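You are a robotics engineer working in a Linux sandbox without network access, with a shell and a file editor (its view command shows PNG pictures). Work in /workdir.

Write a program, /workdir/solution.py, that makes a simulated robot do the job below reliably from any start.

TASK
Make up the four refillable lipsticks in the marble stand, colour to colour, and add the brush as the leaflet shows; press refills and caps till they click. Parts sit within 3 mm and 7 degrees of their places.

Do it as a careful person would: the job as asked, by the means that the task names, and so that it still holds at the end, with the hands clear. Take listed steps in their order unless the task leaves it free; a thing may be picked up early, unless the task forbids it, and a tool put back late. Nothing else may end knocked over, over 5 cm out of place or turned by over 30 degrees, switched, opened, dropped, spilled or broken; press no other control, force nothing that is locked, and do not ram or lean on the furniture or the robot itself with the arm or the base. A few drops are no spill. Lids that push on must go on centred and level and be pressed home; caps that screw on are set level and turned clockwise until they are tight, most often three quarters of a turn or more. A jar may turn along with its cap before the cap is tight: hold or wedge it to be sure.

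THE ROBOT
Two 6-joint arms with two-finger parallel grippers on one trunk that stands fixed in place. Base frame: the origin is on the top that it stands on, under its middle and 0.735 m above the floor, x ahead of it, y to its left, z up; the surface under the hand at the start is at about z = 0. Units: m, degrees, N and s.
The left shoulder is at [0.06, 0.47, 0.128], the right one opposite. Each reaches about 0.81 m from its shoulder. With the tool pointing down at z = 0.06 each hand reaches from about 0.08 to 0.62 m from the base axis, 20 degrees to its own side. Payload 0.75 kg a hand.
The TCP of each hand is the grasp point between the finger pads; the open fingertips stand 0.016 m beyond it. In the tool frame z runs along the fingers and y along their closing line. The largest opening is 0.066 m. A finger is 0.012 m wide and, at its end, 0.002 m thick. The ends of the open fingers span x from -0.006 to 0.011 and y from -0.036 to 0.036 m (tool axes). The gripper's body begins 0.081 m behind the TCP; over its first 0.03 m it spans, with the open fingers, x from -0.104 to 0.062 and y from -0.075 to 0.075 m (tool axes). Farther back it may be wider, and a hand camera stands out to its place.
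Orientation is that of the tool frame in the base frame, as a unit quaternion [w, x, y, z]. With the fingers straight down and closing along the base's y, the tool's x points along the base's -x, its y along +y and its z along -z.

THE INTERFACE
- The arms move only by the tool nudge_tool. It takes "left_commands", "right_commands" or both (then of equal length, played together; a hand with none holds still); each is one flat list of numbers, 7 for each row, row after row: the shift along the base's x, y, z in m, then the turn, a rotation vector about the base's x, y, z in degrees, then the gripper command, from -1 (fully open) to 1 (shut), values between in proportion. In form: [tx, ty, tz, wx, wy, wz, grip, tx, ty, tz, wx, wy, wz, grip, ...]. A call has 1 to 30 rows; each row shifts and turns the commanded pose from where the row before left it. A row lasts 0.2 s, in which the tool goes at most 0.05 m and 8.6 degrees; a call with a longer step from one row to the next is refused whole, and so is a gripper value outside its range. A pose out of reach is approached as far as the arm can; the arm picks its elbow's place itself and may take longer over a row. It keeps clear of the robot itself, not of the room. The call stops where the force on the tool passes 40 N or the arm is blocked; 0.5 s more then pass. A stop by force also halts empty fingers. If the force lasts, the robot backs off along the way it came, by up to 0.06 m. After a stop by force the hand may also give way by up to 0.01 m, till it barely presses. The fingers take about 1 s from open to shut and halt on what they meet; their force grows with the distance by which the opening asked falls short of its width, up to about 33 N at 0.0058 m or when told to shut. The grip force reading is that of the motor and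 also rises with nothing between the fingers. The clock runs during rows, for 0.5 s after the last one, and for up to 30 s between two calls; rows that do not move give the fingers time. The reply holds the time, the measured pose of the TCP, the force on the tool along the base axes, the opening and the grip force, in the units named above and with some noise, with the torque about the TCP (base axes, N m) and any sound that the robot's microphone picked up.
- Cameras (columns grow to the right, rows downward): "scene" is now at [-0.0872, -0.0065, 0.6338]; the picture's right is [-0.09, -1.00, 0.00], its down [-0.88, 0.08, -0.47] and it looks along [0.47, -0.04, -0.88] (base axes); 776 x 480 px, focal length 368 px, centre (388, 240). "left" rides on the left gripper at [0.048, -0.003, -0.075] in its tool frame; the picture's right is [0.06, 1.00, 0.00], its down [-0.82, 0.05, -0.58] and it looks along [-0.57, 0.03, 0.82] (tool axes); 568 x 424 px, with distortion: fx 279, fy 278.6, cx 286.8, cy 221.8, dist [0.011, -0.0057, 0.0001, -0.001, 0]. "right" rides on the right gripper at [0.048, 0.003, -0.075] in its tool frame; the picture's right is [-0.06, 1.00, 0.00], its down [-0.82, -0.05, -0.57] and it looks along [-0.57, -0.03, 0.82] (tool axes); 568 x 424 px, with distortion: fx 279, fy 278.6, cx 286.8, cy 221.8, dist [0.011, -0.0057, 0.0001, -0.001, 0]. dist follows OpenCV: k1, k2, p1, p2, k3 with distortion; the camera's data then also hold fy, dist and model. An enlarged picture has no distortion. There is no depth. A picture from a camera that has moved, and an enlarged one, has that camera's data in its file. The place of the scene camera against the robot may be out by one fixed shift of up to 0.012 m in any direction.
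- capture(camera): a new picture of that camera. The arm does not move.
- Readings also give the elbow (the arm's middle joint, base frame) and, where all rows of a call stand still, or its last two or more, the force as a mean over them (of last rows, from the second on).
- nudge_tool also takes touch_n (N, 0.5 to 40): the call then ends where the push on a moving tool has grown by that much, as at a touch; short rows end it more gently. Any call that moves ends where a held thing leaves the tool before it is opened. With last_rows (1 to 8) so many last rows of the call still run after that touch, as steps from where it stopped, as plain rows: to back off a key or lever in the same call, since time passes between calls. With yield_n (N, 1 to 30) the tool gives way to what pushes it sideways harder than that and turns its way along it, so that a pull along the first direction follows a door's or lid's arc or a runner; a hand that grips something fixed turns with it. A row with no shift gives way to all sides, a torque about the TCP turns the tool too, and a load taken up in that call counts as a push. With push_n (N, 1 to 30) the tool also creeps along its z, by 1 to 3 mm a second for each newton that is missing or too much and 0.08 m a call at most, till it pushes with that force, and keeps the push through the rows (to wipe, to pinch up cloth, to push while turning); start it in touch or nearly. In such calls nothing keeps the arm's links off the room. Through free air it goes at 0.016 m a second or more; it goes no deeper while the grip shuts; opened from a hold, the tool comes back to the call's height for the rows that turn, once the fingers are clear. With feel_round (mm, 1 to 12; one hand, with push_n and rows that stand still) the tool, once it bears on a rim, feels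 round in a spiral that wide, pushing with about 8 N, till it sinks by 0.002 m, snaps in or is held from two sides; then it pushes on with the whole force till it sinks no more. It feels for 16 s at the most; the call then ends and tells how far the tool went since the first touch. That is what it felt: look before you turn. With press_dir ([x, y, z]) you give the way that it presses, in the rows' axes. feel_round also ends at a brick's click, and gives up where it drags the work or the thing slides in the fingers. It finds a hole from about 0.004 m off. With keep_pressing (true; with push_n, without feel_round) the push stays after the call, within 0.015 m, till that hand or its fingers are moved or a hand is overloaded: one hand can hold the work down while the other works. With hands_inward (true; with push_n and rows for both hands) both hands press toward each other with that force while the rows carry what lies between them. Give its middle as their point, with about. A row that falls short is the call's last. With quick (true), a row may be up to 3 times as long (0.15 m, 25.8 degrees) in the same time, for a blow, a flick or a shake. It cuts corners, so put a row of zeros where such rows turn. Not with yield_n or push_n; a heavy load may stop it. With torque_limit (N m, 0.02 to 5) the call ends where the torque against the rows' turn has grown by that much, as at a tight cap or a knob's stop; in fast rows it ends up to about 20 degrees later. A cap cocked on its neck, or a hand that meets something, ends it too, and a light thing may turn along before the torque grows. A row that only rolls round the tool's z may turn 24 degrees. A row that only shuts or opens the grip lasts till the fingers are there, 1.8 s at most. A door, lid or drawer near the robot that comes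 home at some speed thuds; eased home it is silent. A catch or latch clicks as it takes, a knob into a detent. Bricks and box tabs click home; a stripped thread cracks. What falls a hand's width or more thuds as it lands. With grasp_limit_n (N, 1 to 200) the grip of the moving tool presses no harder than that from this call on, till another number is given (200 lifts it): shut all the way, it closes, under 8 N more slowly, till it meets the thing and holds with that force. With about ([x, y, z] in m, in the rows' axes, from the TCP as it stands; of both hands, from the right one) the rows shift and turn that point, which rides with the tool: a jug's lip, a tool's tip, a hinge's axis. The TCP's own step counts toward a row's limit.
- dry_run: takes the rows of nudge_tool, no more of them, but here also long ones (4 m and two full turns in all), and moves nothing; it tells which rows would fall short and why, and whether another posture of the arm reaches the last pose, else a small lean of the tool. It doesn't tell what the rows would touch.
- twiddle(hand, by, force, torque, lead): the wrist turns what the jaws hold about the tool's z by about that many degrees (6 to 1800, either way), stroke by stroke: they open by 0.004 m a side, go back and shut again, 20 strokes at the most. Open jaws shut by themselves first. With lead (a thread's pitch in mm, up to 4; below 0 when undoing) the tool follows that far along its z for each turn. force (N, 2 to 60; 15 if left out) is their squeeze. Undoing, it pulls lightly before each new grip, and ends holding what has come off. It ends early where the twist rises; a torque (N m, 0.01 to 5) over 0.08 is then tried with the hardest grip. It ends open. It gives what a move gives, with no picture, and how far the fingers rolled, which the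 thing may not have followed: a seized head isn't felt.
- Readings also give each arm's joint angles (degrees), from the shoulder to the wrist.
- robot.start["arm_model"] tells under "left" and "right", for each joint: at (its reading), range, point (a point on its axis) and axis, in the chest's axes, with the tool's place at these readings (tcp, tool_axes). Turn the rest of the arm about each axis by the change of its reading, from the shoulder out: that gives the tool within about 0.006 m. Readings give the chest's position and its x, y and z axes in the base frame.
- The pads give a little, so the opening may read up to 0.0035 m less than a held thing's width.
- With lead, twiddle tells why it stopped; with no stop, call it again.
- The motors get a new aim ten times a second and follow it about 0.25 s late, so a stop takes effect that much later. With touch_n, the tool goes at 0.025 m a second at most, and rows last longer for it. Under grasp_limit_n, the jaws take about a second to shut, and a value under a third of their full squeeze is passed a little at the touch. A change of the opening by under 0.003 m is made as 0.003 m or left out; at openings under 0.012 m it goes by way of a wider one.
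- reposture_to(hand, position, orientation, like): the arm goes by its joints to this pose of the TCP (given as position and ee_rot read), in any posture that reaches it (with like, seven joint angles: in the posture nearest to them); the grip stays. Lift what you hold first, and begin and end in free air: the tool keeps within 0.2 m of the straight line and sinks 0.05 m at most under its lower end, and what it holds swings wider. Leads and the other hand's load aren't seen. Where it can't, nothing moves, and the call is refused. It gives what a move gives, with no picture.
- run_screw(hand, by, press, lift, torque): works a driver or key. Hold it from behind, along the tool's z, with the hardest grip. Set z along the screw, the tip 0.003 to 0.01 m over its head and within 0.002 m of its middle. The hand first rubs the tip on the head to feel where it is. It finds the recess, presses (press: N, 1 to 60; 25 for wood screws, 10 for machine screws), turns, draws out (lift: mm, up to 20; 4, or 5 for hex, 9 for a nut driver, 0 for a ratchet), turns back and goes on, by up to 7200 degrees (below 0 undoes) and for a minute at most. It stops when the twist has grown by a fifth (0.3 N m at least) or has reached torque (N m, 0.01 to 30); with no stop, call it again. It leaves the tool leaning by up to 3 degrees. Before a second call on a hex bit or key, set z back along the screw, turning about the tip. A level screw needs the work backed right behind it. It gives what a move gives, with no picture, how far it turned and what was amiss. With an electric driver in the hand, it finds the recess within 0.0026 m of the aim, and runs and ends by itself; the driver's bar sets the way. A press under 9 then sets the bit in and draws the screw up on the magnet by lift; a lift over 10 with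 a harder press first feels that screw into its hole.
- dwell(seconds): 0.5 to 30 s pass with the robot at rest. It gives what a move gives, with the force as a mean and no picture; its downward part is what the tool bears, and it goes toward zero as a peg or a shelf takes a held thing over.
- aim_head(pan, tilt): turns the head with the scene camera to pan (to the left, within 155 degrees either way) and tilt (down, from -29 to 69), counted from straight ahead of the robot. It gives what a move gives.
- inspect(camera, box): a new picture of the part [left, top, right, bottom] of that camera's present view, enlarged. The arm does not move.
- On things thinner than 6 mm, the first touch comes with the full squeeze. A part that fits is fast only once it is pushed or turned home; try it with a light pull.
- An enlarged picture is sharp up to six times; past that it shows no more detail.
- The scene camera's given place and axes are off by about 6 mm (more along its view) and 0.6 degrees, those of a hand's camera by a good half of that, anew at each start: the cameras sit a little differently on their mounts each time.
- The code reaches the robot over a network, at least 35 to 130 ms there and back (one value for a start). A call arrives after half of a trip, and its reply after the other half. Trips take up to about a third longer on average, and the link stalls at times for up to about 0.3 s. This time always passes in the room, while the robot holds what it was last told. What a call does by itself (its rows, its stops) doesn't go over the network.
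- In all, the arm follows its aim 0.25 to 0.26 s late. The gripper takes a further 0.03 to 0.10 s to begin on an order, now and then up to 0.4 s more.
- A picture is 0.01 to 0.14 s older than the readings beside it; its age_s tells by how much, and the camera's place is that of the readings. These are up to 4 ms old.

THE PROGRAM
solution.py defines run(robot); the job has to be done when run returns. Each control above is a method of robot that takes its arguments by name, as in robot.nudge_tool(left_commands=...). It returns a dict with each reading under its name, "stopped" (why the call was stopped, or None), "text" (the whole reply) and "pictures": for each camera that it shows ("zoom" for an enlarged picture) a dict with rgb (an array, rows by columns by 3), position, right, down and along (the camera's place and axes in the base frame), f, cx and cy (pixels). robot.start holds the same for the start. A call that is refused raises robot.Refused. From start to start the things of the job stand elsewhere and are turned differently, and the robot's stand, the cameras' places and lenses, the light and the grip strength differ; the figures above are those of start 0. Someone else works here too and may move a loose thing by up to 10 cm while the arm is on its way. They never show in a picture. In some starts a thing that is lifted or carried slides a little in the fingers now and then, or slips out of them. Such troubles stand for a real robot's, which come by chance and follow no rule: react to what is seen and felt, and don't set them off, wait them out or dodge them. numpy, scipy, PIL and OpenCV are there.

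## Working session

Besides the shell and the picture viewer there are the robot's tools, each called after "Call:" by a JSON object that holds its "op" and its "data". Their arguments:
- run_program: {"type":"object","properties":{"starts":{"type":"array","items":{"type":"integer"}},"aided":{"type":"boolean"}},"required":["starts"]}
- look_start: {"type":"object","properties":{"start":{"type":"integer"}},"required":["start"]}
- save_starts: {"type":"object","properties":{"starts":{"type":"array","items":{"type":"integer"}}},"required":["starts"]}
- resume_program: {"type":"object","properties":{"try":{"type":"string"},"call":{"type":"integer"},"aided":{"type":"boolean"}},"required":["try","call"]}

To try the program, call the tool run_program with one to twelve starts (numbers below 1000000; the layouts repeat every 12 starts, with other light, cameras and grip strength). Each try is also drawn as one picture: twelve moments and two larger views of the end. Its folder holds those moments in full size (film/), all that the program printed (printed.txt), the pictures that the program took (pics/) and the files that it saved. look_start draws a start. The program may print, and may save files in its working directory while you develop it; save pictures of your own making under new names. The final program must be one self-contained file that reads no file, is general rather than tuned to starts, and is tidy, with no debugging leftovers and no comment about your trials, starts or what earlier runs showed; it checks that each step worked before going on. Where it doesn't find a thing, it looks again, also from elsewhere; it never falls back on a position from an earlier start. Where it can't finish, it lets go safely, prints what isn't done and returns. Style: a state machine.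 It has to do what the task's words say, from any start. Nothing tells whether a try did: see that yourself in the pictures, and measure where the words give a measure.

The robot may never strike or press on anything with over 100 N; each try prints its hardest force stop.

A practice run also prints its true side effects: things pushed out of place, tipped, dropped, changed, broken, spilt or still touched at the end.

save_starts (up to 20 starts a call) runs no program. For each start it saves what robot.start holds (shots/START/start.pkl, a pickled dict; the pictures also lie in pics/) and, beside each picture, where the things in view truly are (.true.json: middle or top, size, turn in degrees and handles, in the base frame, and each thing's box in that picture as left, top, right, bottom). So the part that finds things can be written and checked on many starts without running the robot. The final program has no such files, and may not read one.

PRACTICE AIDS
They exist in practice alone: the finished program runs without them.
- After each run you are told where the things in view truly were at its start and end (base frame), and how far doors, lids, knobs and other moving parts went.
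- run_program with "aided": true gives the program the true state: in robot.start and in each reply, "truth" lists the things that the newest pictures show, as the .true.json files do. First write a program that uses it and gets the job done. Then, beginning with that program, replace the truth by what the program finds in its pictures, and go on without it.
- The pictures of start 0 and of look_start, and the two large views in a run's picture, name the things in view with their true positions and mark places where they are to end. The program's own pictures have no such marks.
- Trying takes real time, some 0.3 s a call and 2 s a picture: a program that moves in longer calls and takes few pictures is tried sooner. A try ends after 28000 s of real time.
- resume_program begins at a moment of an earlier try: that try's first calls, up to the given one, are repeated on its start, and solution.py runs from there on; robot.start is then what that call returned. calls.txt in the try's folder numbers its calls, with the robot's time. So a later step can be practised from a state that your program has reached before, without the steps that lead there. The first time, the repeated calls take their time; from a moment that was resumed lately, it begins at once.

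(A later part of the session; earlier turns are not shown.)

```bash
cd /workdir && ls && cat build.sh && wc -l src/*.py && cat src/devlog.py
```

```text
__pycache__
al.py
an1.py
an2.py
an3.py
an4.py
an5.py
an6.py
an7.py
an8.py
an9.py
ba.py
base0.py
bl.py
build.sh
cal1.py
cal2.py
cal3.py
ck.py
dev.py
e.py
e2.py
fr.py
fr2.py
hid.pkl
kin0.py
lg.sh
mont.py
mv.py
pics
plot.py
rc.py
runs
sh2.py
shots
show.py
solution.py
src
standfits.pkl
start0
sv.py
t.py
t2.py
tb.py
v
vis0.py
#!/bin/bash
# dev build: modules + given experiment files
cd /workdir; cat src/geom.py src/shapes.py src/vision.py src/find.py src/arm.py src/plan.py src/table.py src/job.py "$@" > solution.py; python3 -m py_compile solution.py
  199 src/arm.py
   46 src/devlog.py
  154 src/find.py
   99 src/geom.py
  539 src/job.py
  122 src/plan.py
  188 src/shapes.py
  133 src/table.py
  243 src/vision.py
    7 src/x_brush.py
    7 src/x_case.py
   34 src/x_fine.py
 1771 total

import pickle, time
np.set_printoptions(precision=1, suppress=True, linewidth=250, formatter={'float_kind': lambda v: '%.1f' % v})
U = np.array([MM, MM, MM, DEG, DEG, DEG])
LOG = open('log.txt', 'w'); RECS = []; T0 = time.time()
def log(job, tag, *things, view=None, T=None):
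    hand = job.hand or job.table.hands[0]
    text = '%d %.0f %s %s' % (job.robot.n, job.robot.clock, tag, ' '.join(str(t) for t in things))
    if view is not None:
        RECS.append(dict(tag=tag, n=job.robot.last_pic, hand=hand.name, part=(things[0] if tag == 'check' else job.part and job.part.name), T=T, tool=hand.tool, reading=hand.reading, mount=hand.mount, gap=hand.gap, white=hand.white,
                         held=job.held, stand=job.table.stand, ground=view.ground, hidden=np.packbits(view.hidden), truth=job.robot.truth, text=text,
                         parts=[(p.name, p.pose, p.seated) for p in job.table.parts]))
    LOG.write(text + '\n'); LOG.flush()
class Counted:
    def __init__(self, robot): self.r, self.n, self.start, self.clock, self.last_pic, self.truth = robot, 0, robot.start, 0, 0, None
    def __getattr__(self, name):
        f = getattr(self.r, name)
        if name == 'Refused': return f
        def call(**k):
            r = f(**k); self.n += 1; self.clock = r.get('clock', self.clock)
            if r.get('pictures'): self.last_pic, self.truth = self.n, r.get('truth')
            heard = [l for l in r['text'].split('\n') if name != 'inspect' and not l.startswith(('clock', 'left_', 'right_', 'chest', 'head ')) and 'allow a turn' not in l and 'stops so far' not in l]
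            if r.get('stopped') or heard: LOG.write('%d ! %s %s\n' % (self.n, r.get('stopped'), heard))
            return r
        return call
_run = run
def run(robot):
    try: _run(Counted(robot))
    finally:
        for r in RECS: r['hidden'] = __import__('zlib').compress(r['hidden'].tobytes())
        pickle.dump(RECS, open('recs.pkl', 'wb')); pickle.dump((MOVES, PLAYS), open('moves.pkl', 'wb')); print('real %.0f s' % (time.time() - T0))

MOVES = []
_follow = Hand.follow
def follow(self, postures, **k):
    rec = dict(n=self.robot.n, hand=self.name, q0=self.q, way0=self.way, want=postures[-1], count=len(postures), friction=self.friction.copy(), slack=self.slack(postures[-1]), f0=self.force, path=np.array(postures))
    try: _follow(self, postures, **k)
    finally: MOVES.append(dict(rec, q1=self.q, way1=self.way, f1=self.force, J=self.chain.forward(self.q)[1]))
Hand.follow = follow
_play = Hand.play
PLAYS = []
def play(self, steps, *a, **k):
    rec = dict(n=self.robot.n, hand=self.name, steps=np.array(steps), q0=self.q, T0=self.reading)
    try: _play(self, steps, *a, **k)
    finally: PLAYS.append(dict(rec, q1=self.q, T1=self.reading, f=self.force, stopped=self.reply['stopped'], gap=self.gap))
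Hand.play = play
```

```bash
cd /workdir && cat src/job.py
```

```text
# ---------------------------------------------------------------- the job

class Job:
    """A state machine: each state is a method that returns the next one, or None at the end."""

    most_tries, most_entries, most_upsets = 9, 5, 20
    hardest_press = 33

    def __init__(self, robot):
        self.robot = robot
        self.table = Table([Hand(robot, name) for name in ("left", "right")])
        self.hand = self.part = None                          # the hand at work, and the part that it works on
        self.grip = self.held = None                          # the tool in the part's frame as planned; the part in the tool's
        self.target = self.facing = None                      # the part's next pose, and the tool's orientation for that
        self.idle = 0.0                                       # the force reading with nothing touched
        self.surveys = self.upsets = self.entries = self.inspections = 0
        self.felt = False

    def run(self):
        state = self.prepare
        while state:
            log(self, state.__name__)  #DEV
            try:
                state = state()
            except (Upset, self.robot.Refused) as upset:
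                log(self, 'UPSET', upset)  #DEV
                print(f"{state.__name__}: {upset}")
                self.upsets += 1
                state = self.recover if self.upsets < self.most_upsets + 3 else None
        self.report()

    def report(self):
        parts = self.table.parts
        left = [part.name for part in parts if not part.done]
        silent = [part.name for part in parts if part.done and part.kind.clicks and not part.clicked]
        if left:
            print("Not done: " + ", ".join(left))
        if silent:
            print("In place and pressed, but no click was heard: " + ", ".join(silent))
        if not left and not silent:
            print("All four lipsticks are made up and the brush is in place.")

    # ------------------------------------------------------------ moving

    def load(self):
        return None if self.held is None else apply(self.held, self.part.shape.hull)

    def travel(self, goal):
        """Rise over everything, and cross to above the goal by the roomiest way."""
        hand = self.hand
        up, over = self.table.raised(hand.tool, self.load()), self.table.raised(goal, self.load())
        if up[2, 3] > hand.tool[2, 3] + 3 * MM:
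            hand.move(up)
        solids, best = self.table.solids(), (np.inf, None)
        for bow in (0 * X, 0.04 * X, 0.04 * Z, -0.04 * X, 0.08 * X, 0.06 * (X + Z)):
            path = hand.path(over, bow=bow)
            cost = max(crowding(hand.as_true(hand.chain.forward(q)[0]), hand.gap, solids)
                       + shortfall(q[2], 20 * DEG, 35 * DEG) for q in path) + norm(bow)
            best = cheapest([best, (cost, path)])
            if cost < 0.15:
                break
        log(self, 'travel', 'cost %.2f' % best[0], bow)  #DEV
        hand.follow(best[1])

    def park(self):
        """Take the working hand to its side of the table, out of every camera's way."""
        if self.hand:
            self.travel(pose(DOWN, [0.24, 0.4 * np.sign(self.hand.chain.points[0, 1]), 0.22]))

    def take_up(self, hand):
        if hand is not self.hand:
            self.park()
            self.hand = hand

    def goal(self, height):
        """The tool's pose that holds the part upright over its socket, with its foot at this height."""
        R = swing(self.facing @ self.held[:3, 2], Z) @ self.facing
        return pose(R, self.part.place(self.table.stand, height)[:3, 3] - R @ self.held[:3, 3])

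    def foot(self):
        """The held part's foot, from the middle of its socket."""
        return apply(self.hand.tool, self.held[:3, 3]) - self.part.place(self.table.stand, 0)[:3, 3]

    def push(self, depth):
        """Ask the hand down by this much. Returns the force that it then meets."""
        hand = self.hand
        hand.sink(depth)
        self.idle = min(self.idle, hand.force[2])
        log(self, 'push', self.foot() / MM, hand.force, '%.1f' % (hand.force[2] - self.idle), 'lag %.1f' % (hand.lag / MM), hand.clicked)  #DEV
        return hand.force[2] - self.idle

    def let_go(self):
        self.hand.open(self.part.width + 10 * MM)
        self.held = None
        self.hand.move(self.hand.tool @ shift(-40 * MM * Z), stride=10 * MM)

    # ------------------------------------------------------------ looking

    def look(self, around=None, reach=None):
        """A picture from the working hand's camera: all of it, or the part within this reach of a place."""
        hand, box = self.hand, np.array([0, 0, 568, 424])
        if around is not None:
            middle = apply(inv(hand.camera), around)
            half = np.clip(reach * hand.lens.f / middle[2] / 212, 0.2, 1) * box[2:] / 2
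            centre = np.clip(hand.lens.project(middle), half, box[2:] - half)
            box = np.r_[centre - half, centre + half]
        view = hand.look([int(v) for v in box])
        view.hide(apply(hand.mount, hull) for hull in Fingers(hand.gap + 2 * MM).hulls)
        return view

    def see_stand(self, view):
        """Correct the hand's readings by the stand, or the stand's place if that has changed. Tells if it was found."""
        hand, table, fingers = self.hand, self.table, view.hidden
        view.hide(table.blockers(hand, hand.tool, hand.gap + 2 * MM, self.load()))
        T, score = find_stand(view, inv(hand.camera) @ table.stand, 40 * MM)
        log(self, 'stand', '%.2f' % score, view=view, T=T)  #DEV
        view.hidden = fingers
        if score < 0.35:
            return False
        seen, near = hand.camera @ T, apply(inv(table.stand), hand.tool[:3, 3]) * [1, 1, 0]
        if hand.calibrated and (norm((apply(seen, near) - apply(table.stand, near))[:2]) > 15 * MM
                                or angle(seen[:3, 0] * [1, 1, 0], table.stand[:3, 0]) > 7 * DEG):
            log(self, 'STAND MOVED', twist(seen, table.stand) / U)  #DEV
            table.move_stand(seen)
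        hand.locate(table.stand @ inv(T))
        return True

    def see_held(self, view):
        """Measure how the part sits in the fingers, where it may have slid or swung. Tells if it was found."""
        hand, shape, frame = self.hand, self.part.shape, self.hand.mount[:3, :3]

        def fitted(T):
            for _ in range(4):
                start, (T, share) = T, view.locate(shape, T, 3 * MM, 6 * MM, trust([5, 1, 5], [1, 3, 1], frame))
                if norm(twist(T, start)[:3]) < 0.7 * MM:
                    break
            return share, T

        before = hand.mount @ self.held
        share, T = fitted(before)
        if share < 0.8:
            pads = apply(hand.mount, 8 * MM * Z)
            starts = [nudged(before, np.r_[-slide * before[:3, 2], turn * DEG * frame[:, 1]], pads)
                      for slide in np.arange(-10, 21, 10) * MM for turn in range(-40, 41, 8)]
            starts.sort(key=lambda start: -view.match(shape, start, 3 * MM)[0])
            share, T = likeliest([(share, T)] + [(share - 0.05, T) for share, T in map(fitted, starts[:4])])
        log(self, 'held', '%.2f' % share, twist(inv(hand.mount) @ T, self.held) / U, view=view, T=T)  #DEV
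        if share > 0.4:
            self.held = inv(hand.mount) @ T
        return share > 0.4

    def see_seated(self, view, camera, part):
        """Whether the part stands in its seat."""
        ground, home = view.ground, part.place(self.table.stand)
        view.ground = inv(camera) @ part.place(self.table.stand, 0 if part.below is None else KINDS["refill"].mouths[0])
        score, P = refine(view, camera, part.shape, home, 1.5, 3)
        miss = apply(P, part.shape.middle) - apply(home, part.shape.middle)
        log(self, 'check', part.name, '%.2f' % score, twist(P, home) / U, view=view, T=inv(camera) @ P)  #DEV
        view.ground = ground
        return score > 0.45 and norm(miss[:2]) < 3.5 * MM and miss[2] < 4 * MM and angle(P[:3, 2], Z) < 7 * DEG

    def see_loose(self, view, radius):
        """Follow the part to where the hand's camera shows it. Tells if it is there, and no other of its colour."""
        part, camera = self.part, self.hand.camera
        score, P = sight(view, camera, part.shape, part.guesses(), radius, 5)
        log(self, 'part', '%.2f' % score, twist(P, part.pose) / U, view=view, T=inv(camera) @ P)  #DEV
        rivals = [other.shape for other in self.table.parts if other.marker == part.marker and other is not part
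                  and not other.seated and score < 0.6 and part.tilt < 5 * DEG]
        if score < 0.4 or any(sight(view, camera, shape, [P], 15 * MM, 5)[0] > score + 0.12 for shape in rivals):
            return False
        part.shift_to(P)
        return True

    def stranger_near(self, view, camera):
        """Whether a part that wasn't there before stands close to the wanted one."""
        self.table.erase(view, camera, 9 * MM, also=range(4))
        near = [norm((place - self.part.middle)[:2]) for colour in range(4) for place in spots_of(view, camera, colour, 90)]
        if min(near + [1]) < 0.08: log(self, 'strangers', np.array(near) / MM)  #DEV
        return min(near + [1]) < 55 * MM

    def overview(self, attempt):
        """The table as the head's camera sees it, with that camera's pose corrected by the stand; None without it."""
        self.park()
        pan, tilt = ((0, 67), (12, 60), (-12, 69), (35, 62), (-35, 62))[attempt]
        self.robot.aim_head(pan=pan, tilt=tilt)
        picture = stitch([self.robot.inspect(camera="scene", box=[left, top, left + 323, top + 200])["pictures"]["zoom"]
                          for top in (40, 238) for left in (66, 387)])
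        view = View(picture)
        stand = spot_stand(view, view.given)
        log(self, 'overview', stand is not None and np.r_[stand[:3, 3] / MM, heading(stand[:3, 0]) / DEG])  #DEV
        if stand is None:
            return None, None
        self.table.move_stand(stand)
        return View(picture, marble_white(view, inv(view.given) @ stand)), shift((STAND.height - stand[2, 3]) * Z) @ view.given

    def seek(self, view, camera, as_laid_out):
        """Look for the missing parts wherever colours are left over, either resting as they were laid out or in any
        way. The best fits go first."""
        table, found = self.table, []
        table.erase(view, camera, 1.5 * MM)
        for part in table.parts:
            for place in spots_of(view, camera, part.marker) if part.pose is None else []:
                if table.is_free(place):
                    floor = STAND.height if table.on_stand(place) else RESTS if as_laid_out and part.is_brush else FLOOR
                    ways = [np.eye(4)] if as_laid_out and not part.is_brush else attitudes(part.shape)
                    score, P = sight(view, camera, part.shape, laid(camera, part.shape, place, floor, ways),
                                     0.35 * part.shape.length + 10 * MM, 1)
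                    found.append((score * 0.6 ** sum(norm((place - empty)[:2]) < 0.03 for empty in part.empty_places), P, part))
        for score, P, part in sorted(found, key=lambda fit: -fit[0]):
            if (score > (0.45 if as_laid_out else 0.2) and part.pose is None
                    and table.is_free(apply(P, part.shape.middle), 0.7 * part.shape.radius)):
                part.pose, part.unsure = levelled(P), self.surveys > 0 or not as_laid_out
                log(self, 'found', part.name, '%.2f' % score, part.middle / MM, P[:3, 2], as_laid_out)  #DEV

    # ------------------------------------------------------------ states

    def prepare(self):
        """Draw both hands back to their sides, and measure where their fingers are in their cameras."""
        for hand in self.table.hands:
            self.hand = hand
            hand.move(pose(DOWN, [0.22, hand.tool[1, 3], 0.24]))
            self.park()
            for turn in (0, 30, -30, 60):
                if turn:
                    hand.move(pose(rot(Z * turn * DEG) @ DOWN, hand.tool[:3, 3]))
                mount, share = find_fingers(hand.look((130, 100, 430, 324)), hand.mount, hand.gap)
                log(self, 'fingers', '%.2f' % share, twist(mount, hand.mount) / U)  #DEV
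                if share > 0.7:
                    hand.mount = mount
                    break
        return self.survey

    def survey(self):
        """Find the stand, the leaflet and every loose part with the head's camera."""
        table = self.table
        unchecked = [part for part in table.placed() if not part.seated and not part.unsure]
        for attempt in range(5):
            view, camera = self.overview(attempt)
            if view is None:
                continue
            if table.easel is None:
                table.easel = spot_easel(view, camera)
            while unchecked:
                part = unchecked.pop()
                score, P = sight(view, camera, part.shape, part.guesses(), 15 * MM, 1)
                part.shift_to(P)
                if score < 0.45:
                    part.pose = None
                    log(self, 'gone', part.name, '%.2f' % score)  #DEV
            self.seek(view, camera, True)
            if self.surveys > 0 or attempt > 0:
                self.seek(view, camera, False)
            if len(table.placed()) == len(table.parts) or self.part and self.part.pose is not None:
                break
        self.surveys += 1
        return self.finish if table.stand is None else self.choose

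    def choose(self):
        """Take the next part of the leaflet's order, and plan which hand takes it, and how."""
        ready = [part for part in self.table.parts if not part.done and part.tries < self.most_tries
                 and (part.below is None or part.below.done)]
        if not ready:
            return self.inspect
        part = self.part = ready[0]
        if part.pose is None:
            part.tries += 2
            return self.survey
        if part.unsure:
            hand, self.target = self.table.best_lookout(part)
        else:
            part.tries += 1
            cost, hand, self.grip = self.table.best_grip(part)
            log(self, 'plan', part.name, 'cost %.2f' % cost, hand and hand.name, hand and 'lean %.0f' % (angle(self.grip[:3, 2], -Z) / DEG))  #DEV
            if cost > 25:
                part.unsure, part.tries = True, part.tries + 1
                return self.choose
        self.take_up(hand)
        return self.calibrate if not hand.calibrated else self.examine if part.unsure else self.approach

    def calibrate(self):
        """Show the stand to the hand's camera, which tells where the hand truly is."""
        hand, stand = self.hand, self.table.stand
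        self.travel(pose(rot(Z * np.pi / 2) @ stand[:3, :3] @ DOWN, stand[:3, 3] + 0.1 * Z))
        view = self.look()
        if not self.see_stand(view):
            self.part.tries += 1
            return self.survey
        hand.white, hand.calibrated = marble_white(view, inv(hand.camera) @ stand), True
        return self.examine if self.part.unsure else self.approach

    def examine(self):
        """Look down on the part with the hand's camera, to learn how it rests."""
        hand, part, table = self.hand, self.part, self.table
        on_stand, shape = table.on_stand(part.middle), part.shape
        hand.open(hand.widest)
        self.travel(self.target)
        if on_stand:
            self.see_stand(self.look())
        view = self.look(part.middle, 0.5 * shape.length + 30 * MM)
        part.unsure, part.seated = False, on_stand and self.see_seated(view, hand.camera, part)
        if part.seated:
            part.seat(table.stand)
            return self.choose
        if on_stand:
            view.ground = inv(hand.camera) @ table.stand
        guesses = laid(hand.camera, shape, part.middle, STAND.height if on_stand else FLOOR, attitudes(shape))
        score, P = sight(view, hand.camera, shape, guesses, 25 * MM, 6)
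        log(self, 'resting', part.name, '%.2f' % score, apply(P, shape.middle) / MM, P[:3, 2], (apply(P, shape.middle) - part.middle) / MM, view=view, T=inv(hand.camera) @ P)  #DEV
        if score < 0.6 or on_stand:
            score, P = likeliest([(score + 0.06, P), discern(view, hand.camera, shape, part.middle)])
            log(self, 'examined', part.name, '%.2f' % score, apply(P, shape.middle) / MM, P[:3, 2], (apply(P, shape.middle) - part.middle) / MM, view=view, T=inv(hand.camera) @ P)  #DEV
        if score < 0.45:
            part.empty_places.append(part.middle)
            part.pose, part.tries = None, part.tries + 1
            return self.survey
        part.pose, part.clicked, part.presses = levelled(P), False, 0
        return self.choose

    def approach(self):
        """Close in on the part along the fingers, looking twice on the way."""
        hand, part = self.hand, self.part
        hand.open(part.width + 18 * MM)
        self.travel(part.pose @ self.grip @ FAR)
        for back, radius in ((FAR, 22 * MM), (NEAR, 7 * MM)):
            hand.move(part.pose @ self.grip @ back, stride=15 * MM)
            view, before = self.look(), part.pose
            if not (self.see_stand(view) if part.seated else self.see_loose(view, radius)):
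                part.pose, part.unsure = (before, True) if part.seated else (None, False)
                return self.survey
            if back is FAR and part.tries == 1:
                found, part.pose = part.pose, before
                if self.stranger_near(view, shift(before[:3, 3] - found[:3, 3]) @ hand.camera):
                    return self.survey
                part.pose = found
        return self.grasp

    def grasp(self):
        """Put the fingers round the part, shut them, and feel that it is between them."""
        hand, part = self.hand, self.part
        goal = part.pose @ self.grip
        part.bad_grips.append(goal)
        hand.move(goal @ shift(-3 * MM * Z), stride=6 * MM)
        if hand.settle(goal, 1.5 * MM, 4) > 6 * MM:
            raise Upset("the fingers don't get round the part")
        log(self, 'at', twist(hand.tool, goal) / U)  #DEV
        self.idle, held = hand.force[2], inv(hand.tool) @ part.pose
        hand.shut()
        log(self, 'shut', '%.1f' % (hand.gap / MM), hand.reply[hand.name + '_gripper_force'])  #DEV
        if not -4 * MM < hand.gap - part.width < 2 * MM:
            raise Upset("the part is not between the fingers")
        part.bad_grips.pop()
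        held = pose(swing(held[:3, 2], held[:3, 2] * [1, 0, 1]) @ held[:3, :3], held[:3, 3] * [1, 0, 1])
        self.held, hand.least_gap = held @ spun(heading(held[1, :3]) / DEG - 90), part.shape.radius
        hand.clicked, self.entries = False, 0
        return self.press if part.seated else self.carry

    def carry(self):
        """Lift the part, see how it is held, and take it over its socket, or to bare table if that hold won't do."""
        hand, part = self.hand, self.part
        part.pose, part.seated = None, False
        hand.move(shift(12 * MM * Z) @ hand.tool, stride=6 * MM)
        hand.move(self.table.raised(hand.tool, self.load()))
        self.see_held(self.look())
        cost, self.target, home = self.table.best_use(hand, part, self.held)
        self.facing = (self.target @ inv(self.held))[:3, :3]
        log(self, 'use', 'cost %.2f' % cost, home)  #DEV
        if not home:
            return self.set_down
        self.travel(self.goal(part.kind.mouths[0] + 20 * MM))
        log(self, 'over', hand.q / DEG)  #DEV
        return self.align

    def align(self):
        """Bring the part's foot just over its seat, till a picture of both shows it there."""
        hand, mouth = self.hand, self.part.kind.mouths[0]
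        for _ in range(6):
            view, before = self.look(), self.foot()
            if not (self.see_held(view) and self.see_stand(view)):
                return self.reconsider
            foot, tilt = self.foot(), angle(hand.tool[:3, :3] @ self.held[:3, 2], Z)
            log(self, 'foot', before / MM, foot / MM, 'tilt %.1f' % (tilt / DEG))  #DEV
            if norm(foot[:2]) < 3 * MM and foot[2] < mouth + 11 * MM and tilt < 2 * DEG:
                return self.aim
            if norm(foot[:2]) > 20 * MM or tilt > 10 * DEG:
                break
            hand.move(self.goal(mouth + 10 * MM), stride=10 * MM)
            hand.settle(self.goal(mouth + 7 * MM), 1.5 * MM, 2)
        return self.withdraw

    def aim(self):
        """Creep down to the seat's mouth, correcting sideways whenever the foot strays from over it."""
        hand, mouth, sinking = self.hand, self.part.kind.mouths[-1], False
        self.idle, self.felt = hand.force[2], False
        for step in range(24):
            foot = self.foot()
            above = foot[2] - mouth
            if norm(foot[:2]) > (0.9 + 0.03 * step + 0.06 * max(above / MM - 5, 0)) * MM and above > -MM:
                hand.correct(self.goal(max(foot[2] - 3 * MM, mouth + 4 * MM)))
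                log(self, 'corrected', self.foot() / MM)  #DEV
                sinking = False
            elif sinking and above < 2.5 * MM:
                break
            else:
                sinking = True
                if self.push(np.clip(above - 2 * MM, 1.5 * MM, 7 * MM)) > 8 and hand.lag > 3 * MM and above > 6 * MM:
                    return self.back_out
        return self.lower

    def lower(self):
        """Let the part down into its seat in short steps."""
        hand, kind = self.hand, self.part.kind
        for _ in range(20):
            left = self.foot()[2] - kind.home
            if left < 4 * MM or hand.clicked:
                return self.press
            if self.push(np.clip(left - 2 * MM, 3 * MM, 6 * MM)) > 9:
                break
        if self.foot()[2] < (kind.mouths[-1] + kind.home) / 2:
            return self.press
        log(self, 'BLOCKED')  #DEV
        return self.back_out if self.felt else self.feel

    def feel(self):
        """The foot bears on a rim: feel round for the opening."""
        hand, height = self.hand, self.foot()[2]
        hand.ease()
        hand.feel_round(9)
        self.felt = True
        log(self, 'felt', self.foot() / MM, hand.force)  #DEV
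        return self.lower if self.foot()[2] < height - 1.5 * MM else self.back_out

    def back_out(self):
        """Draw the part out of its seat's mouth to aim anew, or lay it aside in the end."""
        self.hand.ease()
        self.hand.move(shift((self.part.kind.mouths[0] + 10 * MM - self.foot()[2]) * Z) @ self.hand.tool, stride=5 * MM)
        self.entries += 1
        return self.align if self.entries < self.most_entries else self.lay_aside

    def withdraw(self):
        """Begin again from well above the stand, or lay the part aside in the end."""
        self.entries += 1
        return self.carry if self.entries < self.most_entries and self.upsets < self.most_upsets else self.lay_aside

    def reconsider(self):
        """The stand or the part wasn't made out: find the stand again with the head's camera, and come back."""
        self.overview(self.entries % 5)
        return self.withdraw

    def press(self):
        """Press a refill or cap till it clicks; set a case or the brush on the bottom of its hole."""
        hand, part = self.hand, self.part
        force = hand.force[2] - self.idle
        for _ in range(24):
            if (hand.clicked or force > (self.hardest_press if part.kind.clicks else 5) or hand.force[2] > 35
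                    or self.foot()[2] < part.kind.home - 8 * MM):
                break
            force = self.push((3 if force < 25 else 2) * MM)
        log(self, 'pressed', part.name, '%.1f' % force, hand.clicked)  #DEV
        hand.ease()
        log(self, 'ease', self.foot() / MM, hand.force)  #DEV
        if part.below is not None and force < 5 and not hand.clicked:
            part.below.done, part.below.unsure = False, True
            return self.lay_aside
        return self.release

    def release(self):
        """Let go, draw back, and see that the part stands in its place."""
        hand, part = self.hand, self.part
        part.presses, part.clicked = part.presses + 1, hand.clicked
        part.seat(self.table.stand)
        self.let_go()
        view = self.look()
        self.see_stand(view)
        if not self.see_seated(view, hand.camera, part) and not part.clicked:
            part.done, part.unsure = False, True
        return self.choose

    def lay_aside(self):
        """Plan to put the part down on bare table, so as to take it up afresh."""
        part, table = self.part, self.table
        self.hand.move(table.raised(self.hand.tool, self.load()), stride=10 * MM)
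        poses = [shift(spot) @ spun(spin) @ way for spot in apply(table.stand, SPARE) for spin in range(0, 360, 30)
                 for way in resting(part.shape, not part.is_brush)]
        self.target = table.best_drops(self.hand, part, self.held, poses)[0][1]
        part.pose, part.seated, part.tries = None, False, part.tries + 1
        return self.set_down

    def set_down(self):
        """Lower the part onto the table till it bears on it, and let go."""
        hand, part = self.hand, self.part
        self.travel(self.target @ inv(self.held))
        self.see_held(self.look())
        goal = shift(10 * MM * Z) @ self.target @ inv(self.held)
        hand.move(goal, stride=15 * MM)
        hand.settle(goal, 3 * MM, 2)
        self.idle = hand.force[2]
        for _ in range(12):
            if self.push(3 * MM) > 4 and hand.lag > 3 * MM:
                break
        hand.ease()
        part.pose, part.unsure = self.target, True
        self.let_go()
        return self.choose

    def recover(self):
        """After a bump or a slip: go on with the part if it is still held, else rise and look for it."""
        hand, part = self.hand, self.part
        if part is None:
            return self.prepare
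        if self.held is not None and hand.gap > hand.least_gap:
            return self.release if hand.clicked or part.seated else self.withdraw
        if self.held is not None:
            part.pose, part.seated, part.done = None, False, False
        self.held, hand.least_gap = None, -np.inf
        if hand.grip > 0.99 and hand.gap > MM:
            hand.open(hand.gap + 10 * MM)
        hand.move(hand.tool @ shift(-30 * MM * Z), stride=10 * MM)
        part.unsure = not part.done
        return self.survey if self.upsets < self.most_upsets else self.finish

    def inspect(self):
        """See from the head that the caps and the brush stand in their places; go back to any that doesn't."""
        self.inspections += 1
        view, camera = self.overview(self.inspections - 1)
        doubtful = [part for part in self.table.parts[8:] if part.done and not (view and self.see_seated(view, camera, part))]
        if not doubtful or self.inspections > 2:
            return self.finish
        for part in doubtful:
            part.done, part.unsure = False, True
        return self.choose

    def finish(self):
        self.park()


def run(robot):
    Job(robot).run()
```

```bash
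cd /workdir && cat src/arm.py src/plan.py
```

```text
# ---------------------------------------------------------------- arms

class Upset(Exception):
    """A move ended early, or the part has left the fingers."""


class Chain:
    """The kinematics of one arm."""

    def __init__(self, model, chest):
        self.used = [i for i, (low, high) in enumerate(model["range"]) if high > low]
        self.zero, self.limits = (np.radians(model[key])[self.used] for key in ("at", "range"))
        self.points, self.axes = np.array(model["point"])[self.used] + chest, unit(model["axis"])[self.used]
        self.tool = pose(Rotation.from_matrix(np.transpose(model["tool_axes"])).as_matrix(), model["tcp"] + chest)

    def forward(self, q):
        """The tool's pose, its Jacobian and the joints' places."""
        T, points, axes = np.eye(4), [], []
        for R, point, axis in zip(rot(self.axes * (q - self.zero)[:, None]), self.points, self.axes):
            points.append(apply(T, point))
            axes.append(T[:3, :3] @ axis)
            T = T @ pose(R, point - R @ point)
        T, points, axes = T @ self.tool, np.array(points), np.array(axes)
        return T, np.c_[np.cross(axes, T[:3, 3] - points), axes].T, points

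    def solve(self, goal, q):
        """The joint angles near q that come closest to the goal."""
        for _ in range(40):
            T, J, _ = self.forward(q)
            error = twist(goal, T)
            if np.abs(error).max() < 1e-6:
                break
            step = np.linalg.solve(J.T @ J + 1e-6 * np.eye(6), J.T @ error)
            q = q + step * min(1, 0.4 / np.abs(step).max())
        return q

    def posture(self, goal):
        """The elbow-up, unflipped posture for the goal, and how far it is from any joint's limit."""
        q = self.zero.copy()
        q[0] += self.axes[0, 2] * wrap(heading(goal[:3, 3] - self.points[0]) - heading(self.tool[:3, 3] - self.points[0]))
        q[1:5] = np.radians([15, 90, 0, 75])
        T = self.forward(q)[0]
        upright = swing(goal[:3, 2], T[:3, 2]) @ goal[:3, :3]
        q[5] += rotvec(upright @ T[:3, :3].T) @ T[:3, 2] * np.sign(self.axes[5] @ self.tool[:3, 2])
        q = wrap(self.solve(goal, q))
        if np.abs(twist(goal, self.forward(q)[0])).max() > 1e-3:
            return q, -np.pi
        return q, min((q - self.limits[:, 0]).min(), (self.limits[:, 1] - q).min(), q[4] - 10 * DEG)


class Hand:
    """One arm with its gripper and camera. Poses are true ones: the readings with their measured error taken off."""

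    widest = 66 * MM
    ignored = np.array([0.06, 0.1, 0.1, 0.08, 0.08, 0.5]) * DEG

    def __init__(self, robot, name):
        self.robot, self.name = robot, name
        self.chain = Chain(robot.start["arm_model"][name], np.array(robot.start["chest position"]))
        self.offset, self.skew = np.zeros(3), np.eye(3)
        self.friction = np.array([0.62, 1.35, 0.85, 0.2, 0.1, 0.35]) * DEG
        self.way, self.grip, self.white = np.zeros(6), -1.0, np.ones(3)
        self.calibrated = self.clicked = False
        self.least_gap = -np.inf                              # a narrower opening means that the load is lost
        self.lag = self.last_lag = 0.0                        # how far the tool has fallen short of sinking as asked
        self.read(robot.start)
        self.lens = View(robot.start["pictures"][name])
        self.mount = inv(self.lens.given) @ self.reading

    def read(self, reply):
        w, x, y, z = reply[self.name + "_ee_rot"]
        self.reading = pose(Rotation.from_quat([x, y, z, w]).as_matrix(), reply[self.name + "_position"])
        self.q = self.chain.solve(self.reading, np.radians(reply[self.name + "_joint angles"])[self.chain.used])
        self.gap, self.force = reply[self.name + "_finger_gap"], np.array(reply[self.name + "_force"])
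        self.clicked |= any(line.startswith("heard") and ("snap" in line or "click" in line)
                            for line in reply["text"].splitlines())
        self.reply = reply

    @property
    def tool(self):
        return self.as_true(self.reading)

    @property
    def camera(self):
        return self.tool @ inv(self.mount)

    def locate(self, camera):
        """Correct the readings so that the hand's camera has this pose."""
        tool = camera @ self.mount
        self.offset, self.skew = tool[:3, 3] - self.reading[:3, 3], tool[:3, :3] @ self.reading[:3, :3].T

    def as_true(self, T):
        return pose(self.skew @ T[:3, :3], T[:3, 3] + self.offset)

    def as_read(self, T):
        return pose(self.skew.T @ T[:3, :3], T[:3, 3] - self.offset)

    def look(self, box=(0, 0, 568, 424)):
        self.view = View(self.robot.inspect(camera=self.name, box=list(box))["pictures"]["zoom"], self.white)
        return self.view

    def send(self, steps, **options):
        numbers = [float(v) for step in steps for v in (*step[:3], *step[3:] / DEG, self.grip)]
        self.read(self.robot.nudge_tool(**{self.name + "_commands": numbers}, **options))
        if self.gap < self.least_gap:
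            raise Upset("the part has left the fingers")

    def play(self, steps, rests=2):
        """Send rows of shifts and turns, then rest."""
        steps = [*steps, *np.zeros((rests, 6))]
        for first in range(0, len(steps), 30):
            self.send(steps[first:first + 30])
            if self.reply["stopped"]:
                self.way = np.zeros(6)
                raise Upset(self.reply["stopped"])

    def slack(self, q):
        """How far each joint's command must change before the joint turns round; the shoulder's grows with reach."""
        reach = norm((self.chain.forward(q)[0][:3, 3] - self.chain.points[0])[:2])
        return self.friction * [1, np.clip(reach / 0.47, 0.5, 1.3), 1, 1, 1, 1]

    def follow(self, postures, rests=2):
        """Run through the postures, taking up the friction's slack wherever a joint turns round."""
        slack, last = self.slack(postures[-1]), self.q
        self.lag = self.last_lag = 0.0
        aims = [self.chain.forward(last + self.way * slack / 2)[0]]
        for q in postures:
            moves = np.abs(q - last) > self.ignored * (self.way * (q - last) <= 0)
            self.way, last = np.where(moves, np.sign(q - last), self.way), np.where(moves, q, last)
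            aims.append(self.chain.forward(last + self.way * slack / 2)[0])
        steps = []
        for step in map(twist, aims[1:], aims):
            count = int(max(norm(step[:3]) / 0.048, norm(step[3:]) / (8.3 * DEG))) + 1
            steps += [step / count] * count
        self.play(steps, rests)

    def path(self, goal, stride=0.03, bow=np.zeros(3)):
        """Postures that take the TCP to the goal along a straight line, or along one bowed out by this much."""
        goal, start, q = self.as_read(goal), self.reading, self.q
        change = twist(goal, start)
        near = norm(change[3:]) < 0.3 and norm(change[:3]) < 0.1
        end = self.chain.solve(goal, q) if near else self.chain.posture(goal)[0]
        count = int(max((norm(change[:3]) + 2 * norm(bow)) / stride, np.abs(end - q).max() / (7 * DEG))) + 1
        postures = []
        for share in np.arange(1, count + 1) / count:
            between = q + share * (end - q)
            place = start[:3, 3] + share * change[:3] + 4 * share * (1 - share) * bow
            postures.append(self.chain.solve(pose(self.chain.forward(between)[0][:3, :3], place), between))
        return postures

    def move(self, goal, stride=0.03):
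        self.follow(self.path(goal, stride))

    def correct(self, goal):
        """One small step onto the goal. How far the joints fall short of it tells their friction better."""
        before, way = self.q, self.way
        wanted = self.chain.solve(self.as_read(goal), before)
        self.follow([wanted], rests=1)
        turned = (self.way * way < 0) & (np.abs(wanted - before) < 1.5 * DEG)
        short = np.clip((wanted - self.q) * self.way, -0.3 * DEG, 0.3 * DEG)
        self.friction[:3] = np.clip(self.friction + 0.3 * short * turned, 0.3 * DEG, 2 * DEG)[:3]

    def settle(self, goal, within, tries):
        """Correct the pose till the TCP is within this distance of its place. Returns the distance that is left."""
        for _ in range(tries):
            if norm(twist(goal, self.tool)[:3] * [1, 1, 0.6]) < within and angle(goal[:3, 2], self.tool[:3, 2]) < DEG:
                break
            self.correct(goal)
        return norm(twist(goal, self.tool)[:3])

    def sink(self, depth):
        """Ask the tool straight down. The wrist goes on only as the arm follows, so that a blocked tool doesn't stray."""
        height, lag = self.reading[2, 3], self.lag
        step = self.chain.solve(self.as_read(shift(-depth * Z) @ self.tool), self.q) - self.q
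        step[3:] *= 1 - self.last_lag / depth
        self.follow([self.q + step])
        self.last_lag = min(max(depth - height + self.reading[2, 3], -lag), depth)
        self.lag = lag + self.last_lag

    def ease(self):
        """Take back what the arm was asked to sink beyond what stopped it."""
        q = self.chain.solve(self.as_read(shift(self.lag * Z) @ self.tool), self.q)
        self.play([twist(self.chain.forward(np.r_[q[:3], self.q[3:]])[0], self.reading) / 4] * 4)
        self.lag = self.last_lag = 0.0

    def feel_round(self, force):
        """Bear down with this force and feel round in a small spiral for the opening."""
        self.send(np.zeros((3, 6)), push_n=force, feel_round=4, press_dir=[float(v) for v in -self.skew[2]])
        self.way, self.lag, self.last_lag = np.zeros(6), 0.0, 0.0

    def open(self, gap):
        self.grip, self.least_gap = float(np.clip(1 - 2 * gap / self.widest, -1, 1)), -np.inf
        self.play([], rests=3)

    def shut(self):
        self.grip = 1.0
        self.play([], rests=3)


# ---------------------------------------------------------------- parts, and room for the hands

DOWN = np.diag([-1.0, 1.0, -1.0])
FLOOR, RESTS = 4 * MM, 12 * MM                                # the trays' floor, and the rests that the brush lies on
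FAR, NEAR = shift(-62 * MM * Z), shift(-32 * MM * Z)          # from a grasp to where the part is looked at
SPARE = np.array([(0, 115, 0), (-60, 115, 0), (60, 115, 0)]) * MM - STAND.height * Z      # bare table, from the stand
Kind = namedtuple("Kind", "grip side_grip mouths home clicks")
KINDS = {                                                     # grips from the foot; mouths and home over the stand's top
    "case": Kind(33 * MM, 20 * MM, (0,), -12 * MM, False),
    "refill": Kind(41 * MM, 33 * MM, (18 * MM,), 2 * MM, True),
    "cap": Kind(38 * MM, 30 * MM, (58 * MM, 45 * MM), 18 * MM, True),
    "brush": Kind(80 * MM, 57 * MM, (0,), -20 * MM, False),
}
GRIPPER = np.array([*itertools.product((-22, 22), range(-75, 76, 25), (-81, -111)),
                    *itertools.product((-104, -80, -52), (-25, 0, 25), (-81, -111)),
                    *itertools.product((42, 60), (-22, 0, 22), (-72, -111))]) * MM


class Part:
    def __init__(self, kind, socket, below=None):
        self.kind, self.socket, self.below = KINDS[kind], socket, below
        self.is_brush = kind == "brush"
        self.name = kind if self.is_brush else f"{COLOURS[socket]} {kind}"
        self.shape = shape_of(kind, socket)
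        self.marker = GOLD if self.is_brush else socket       # the material that it is looked for by
        self.width = 2 * self.shape.radius
        self.pose = None                                      # where it rests, while that is known
        self.unsure = False                                   # how it rests there is only guessed
        self.seated = self.clicked = self.done = False
        self.tries = self.presses = 0
        self.empty_places, self.bad_grips = [], []

    @property
    def middle(self):
        return apply(self.pose, self.shape.middle)

    @property
    def hull(self):
        return apply(self.pose, self.shape.hull)

    @property
    def tilt(self):
        return angle(self.pose[:3, 2], Z)

    @property
    def lies(self):
        return 45 < self.tilt / DEG < 135

    def place(self, stand, height=None):
        """Its pose on its socket's axis: at home, or with its foot at this height."""
        return stand @ shift(STAND.sockets[self.socket] + (self.kind.home if height is None else height) * Z)

    def seat(self, stand):
        """Note that it stands in its seat. If it has to click, it is done once it has, or has been pressed three times."""
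        self.seated, self.pose = True, self.place(stand)
        self.done = self.clicked or self.presses > 2 or not self.kind.clicks

    def turned(self, turn):
        return nudged(self.pose, np.r_[0, 0, 0, turn * Z], self.middle)

    def guesses(self):
        """Its present pose, with some doubt about its heading if it lies."""
        return [self.turned(turn * DEG) for turn in ((0, -4, 4, -8, 8) if self.lies else (0,))]

    def shift_to(self, P):
        """Take over the place of pose P, and its heading if the part lies, but keep the tilt."""
        turn = self.lies * (heading(P[:3, 2]) - heading(self.pose[:3, 2]))
        self.pose = shift(apply(P, self.shape.middle) - self.middle) @ self.turned(turn)

    def hold(self, lean, shallow=False):
        """Its pose in the tool's frame, with the hand leaning from its axis by so many degrees about the closing line.
        A shallow hold keeps the fingertips off the floor that it lies on."""
        R, height, bite = DOWN @ rot(Y * lean * DEG), self.kind.grip, 2 * MM * X
        if abs(lean) > 35:
            height = self.shape.length / 2 + (self.kind.side_grip - self.shape.length / 2) * np.cos(lean * DEG) / 0.73
            bite = np.array([3.5, 0, 8]) * MM + shallow * (10.5 * MM - self.shape.radius) / abs(np.sin(lean * DEG)) * Z
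        return inv(pose(R, height * Z - R @ bite))

    def holds(self):
        """The holds that suit the way it rests, each with its cost."""
        tilt = self.tilt / DEG
        sideways = (55, 60, 90, -90) if self.is_brush else (43, 50, 60, -60, 75, -75, 90, -90)
        leans = ((0, -7, 7, -14, 14) if tilt < 25 else (0, -14, 14, -28, 28, 43) if tilt < 60
                 else sideways if tilt < 125 else (137, -125))
        for lean in leans:
            for shallow in (False, True)[:1 + (tilt >= 60 and self.shape.radius < 10 * MM)]:
                yield min((lean / 30) ** 2, 1 + abs(lean) / 100) + shallow, self.hold(lean, shallow)


class Solid:
    """A block that stands on the origin of its frame, with rounded upright edges; a cylinder if it has no sides."""

    def __init__(self, T, height, rounding=0.0, half=(0, 0)):
        self.back, self.height, self.rounding, self.half = inv(T), height, rounding, half

    def distance(self, points):
        p = apply(self.back, points)
        beyond = np.abs(p[..., :2]) - self.half
        side = np.linalg.norm(np.maximum(beyond, 0), axis=-1) + np.minimum(beyond.max(-1), 0) - self.rounding
        up = np.maximum(-p[..., 2], p[..., 2] - self.height)
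        return np.hypot(np.maximum(side, 0), np.maximum(up, 0)) + np.minimum(np.maximum(side, up), 0)


def shortfall(value, worst, fine):
    """A cost that grows from 0 at the fine value to 1 at the worst, and steeply beyond."""
    lack = max(fine - value, 0) / (fine - worst)
    return lack ** 2 + 20 * max(lack - 1, 0)


def crowding(T, gap, solids):
    """The cost of having the hand at this pose among the solids."""
    fingers, body = apply(T, np.vstack(Fingers(gap).wedges)), apply(T, GRIPPER)
    return sum(shortfall(solid.distance(fingers).min(), MM, 10 * MM)
               + shortfall(solid.distance(body).min(), 8 * MM, 30 * MM) for solid in solids)


def strain(hand, T):
    """The cost of reaching this pose: joints near their limits, or an elbow too straight to be steered finely."""
    q, margin = hand.chain.posture(hand.as_read(T))
    return shortfall(margin, 5 * DEG, 25 * DEG) + shortfall(q[2], 38 * DEG, 62 * DEG) + (q[5] / 6) ** 2
```

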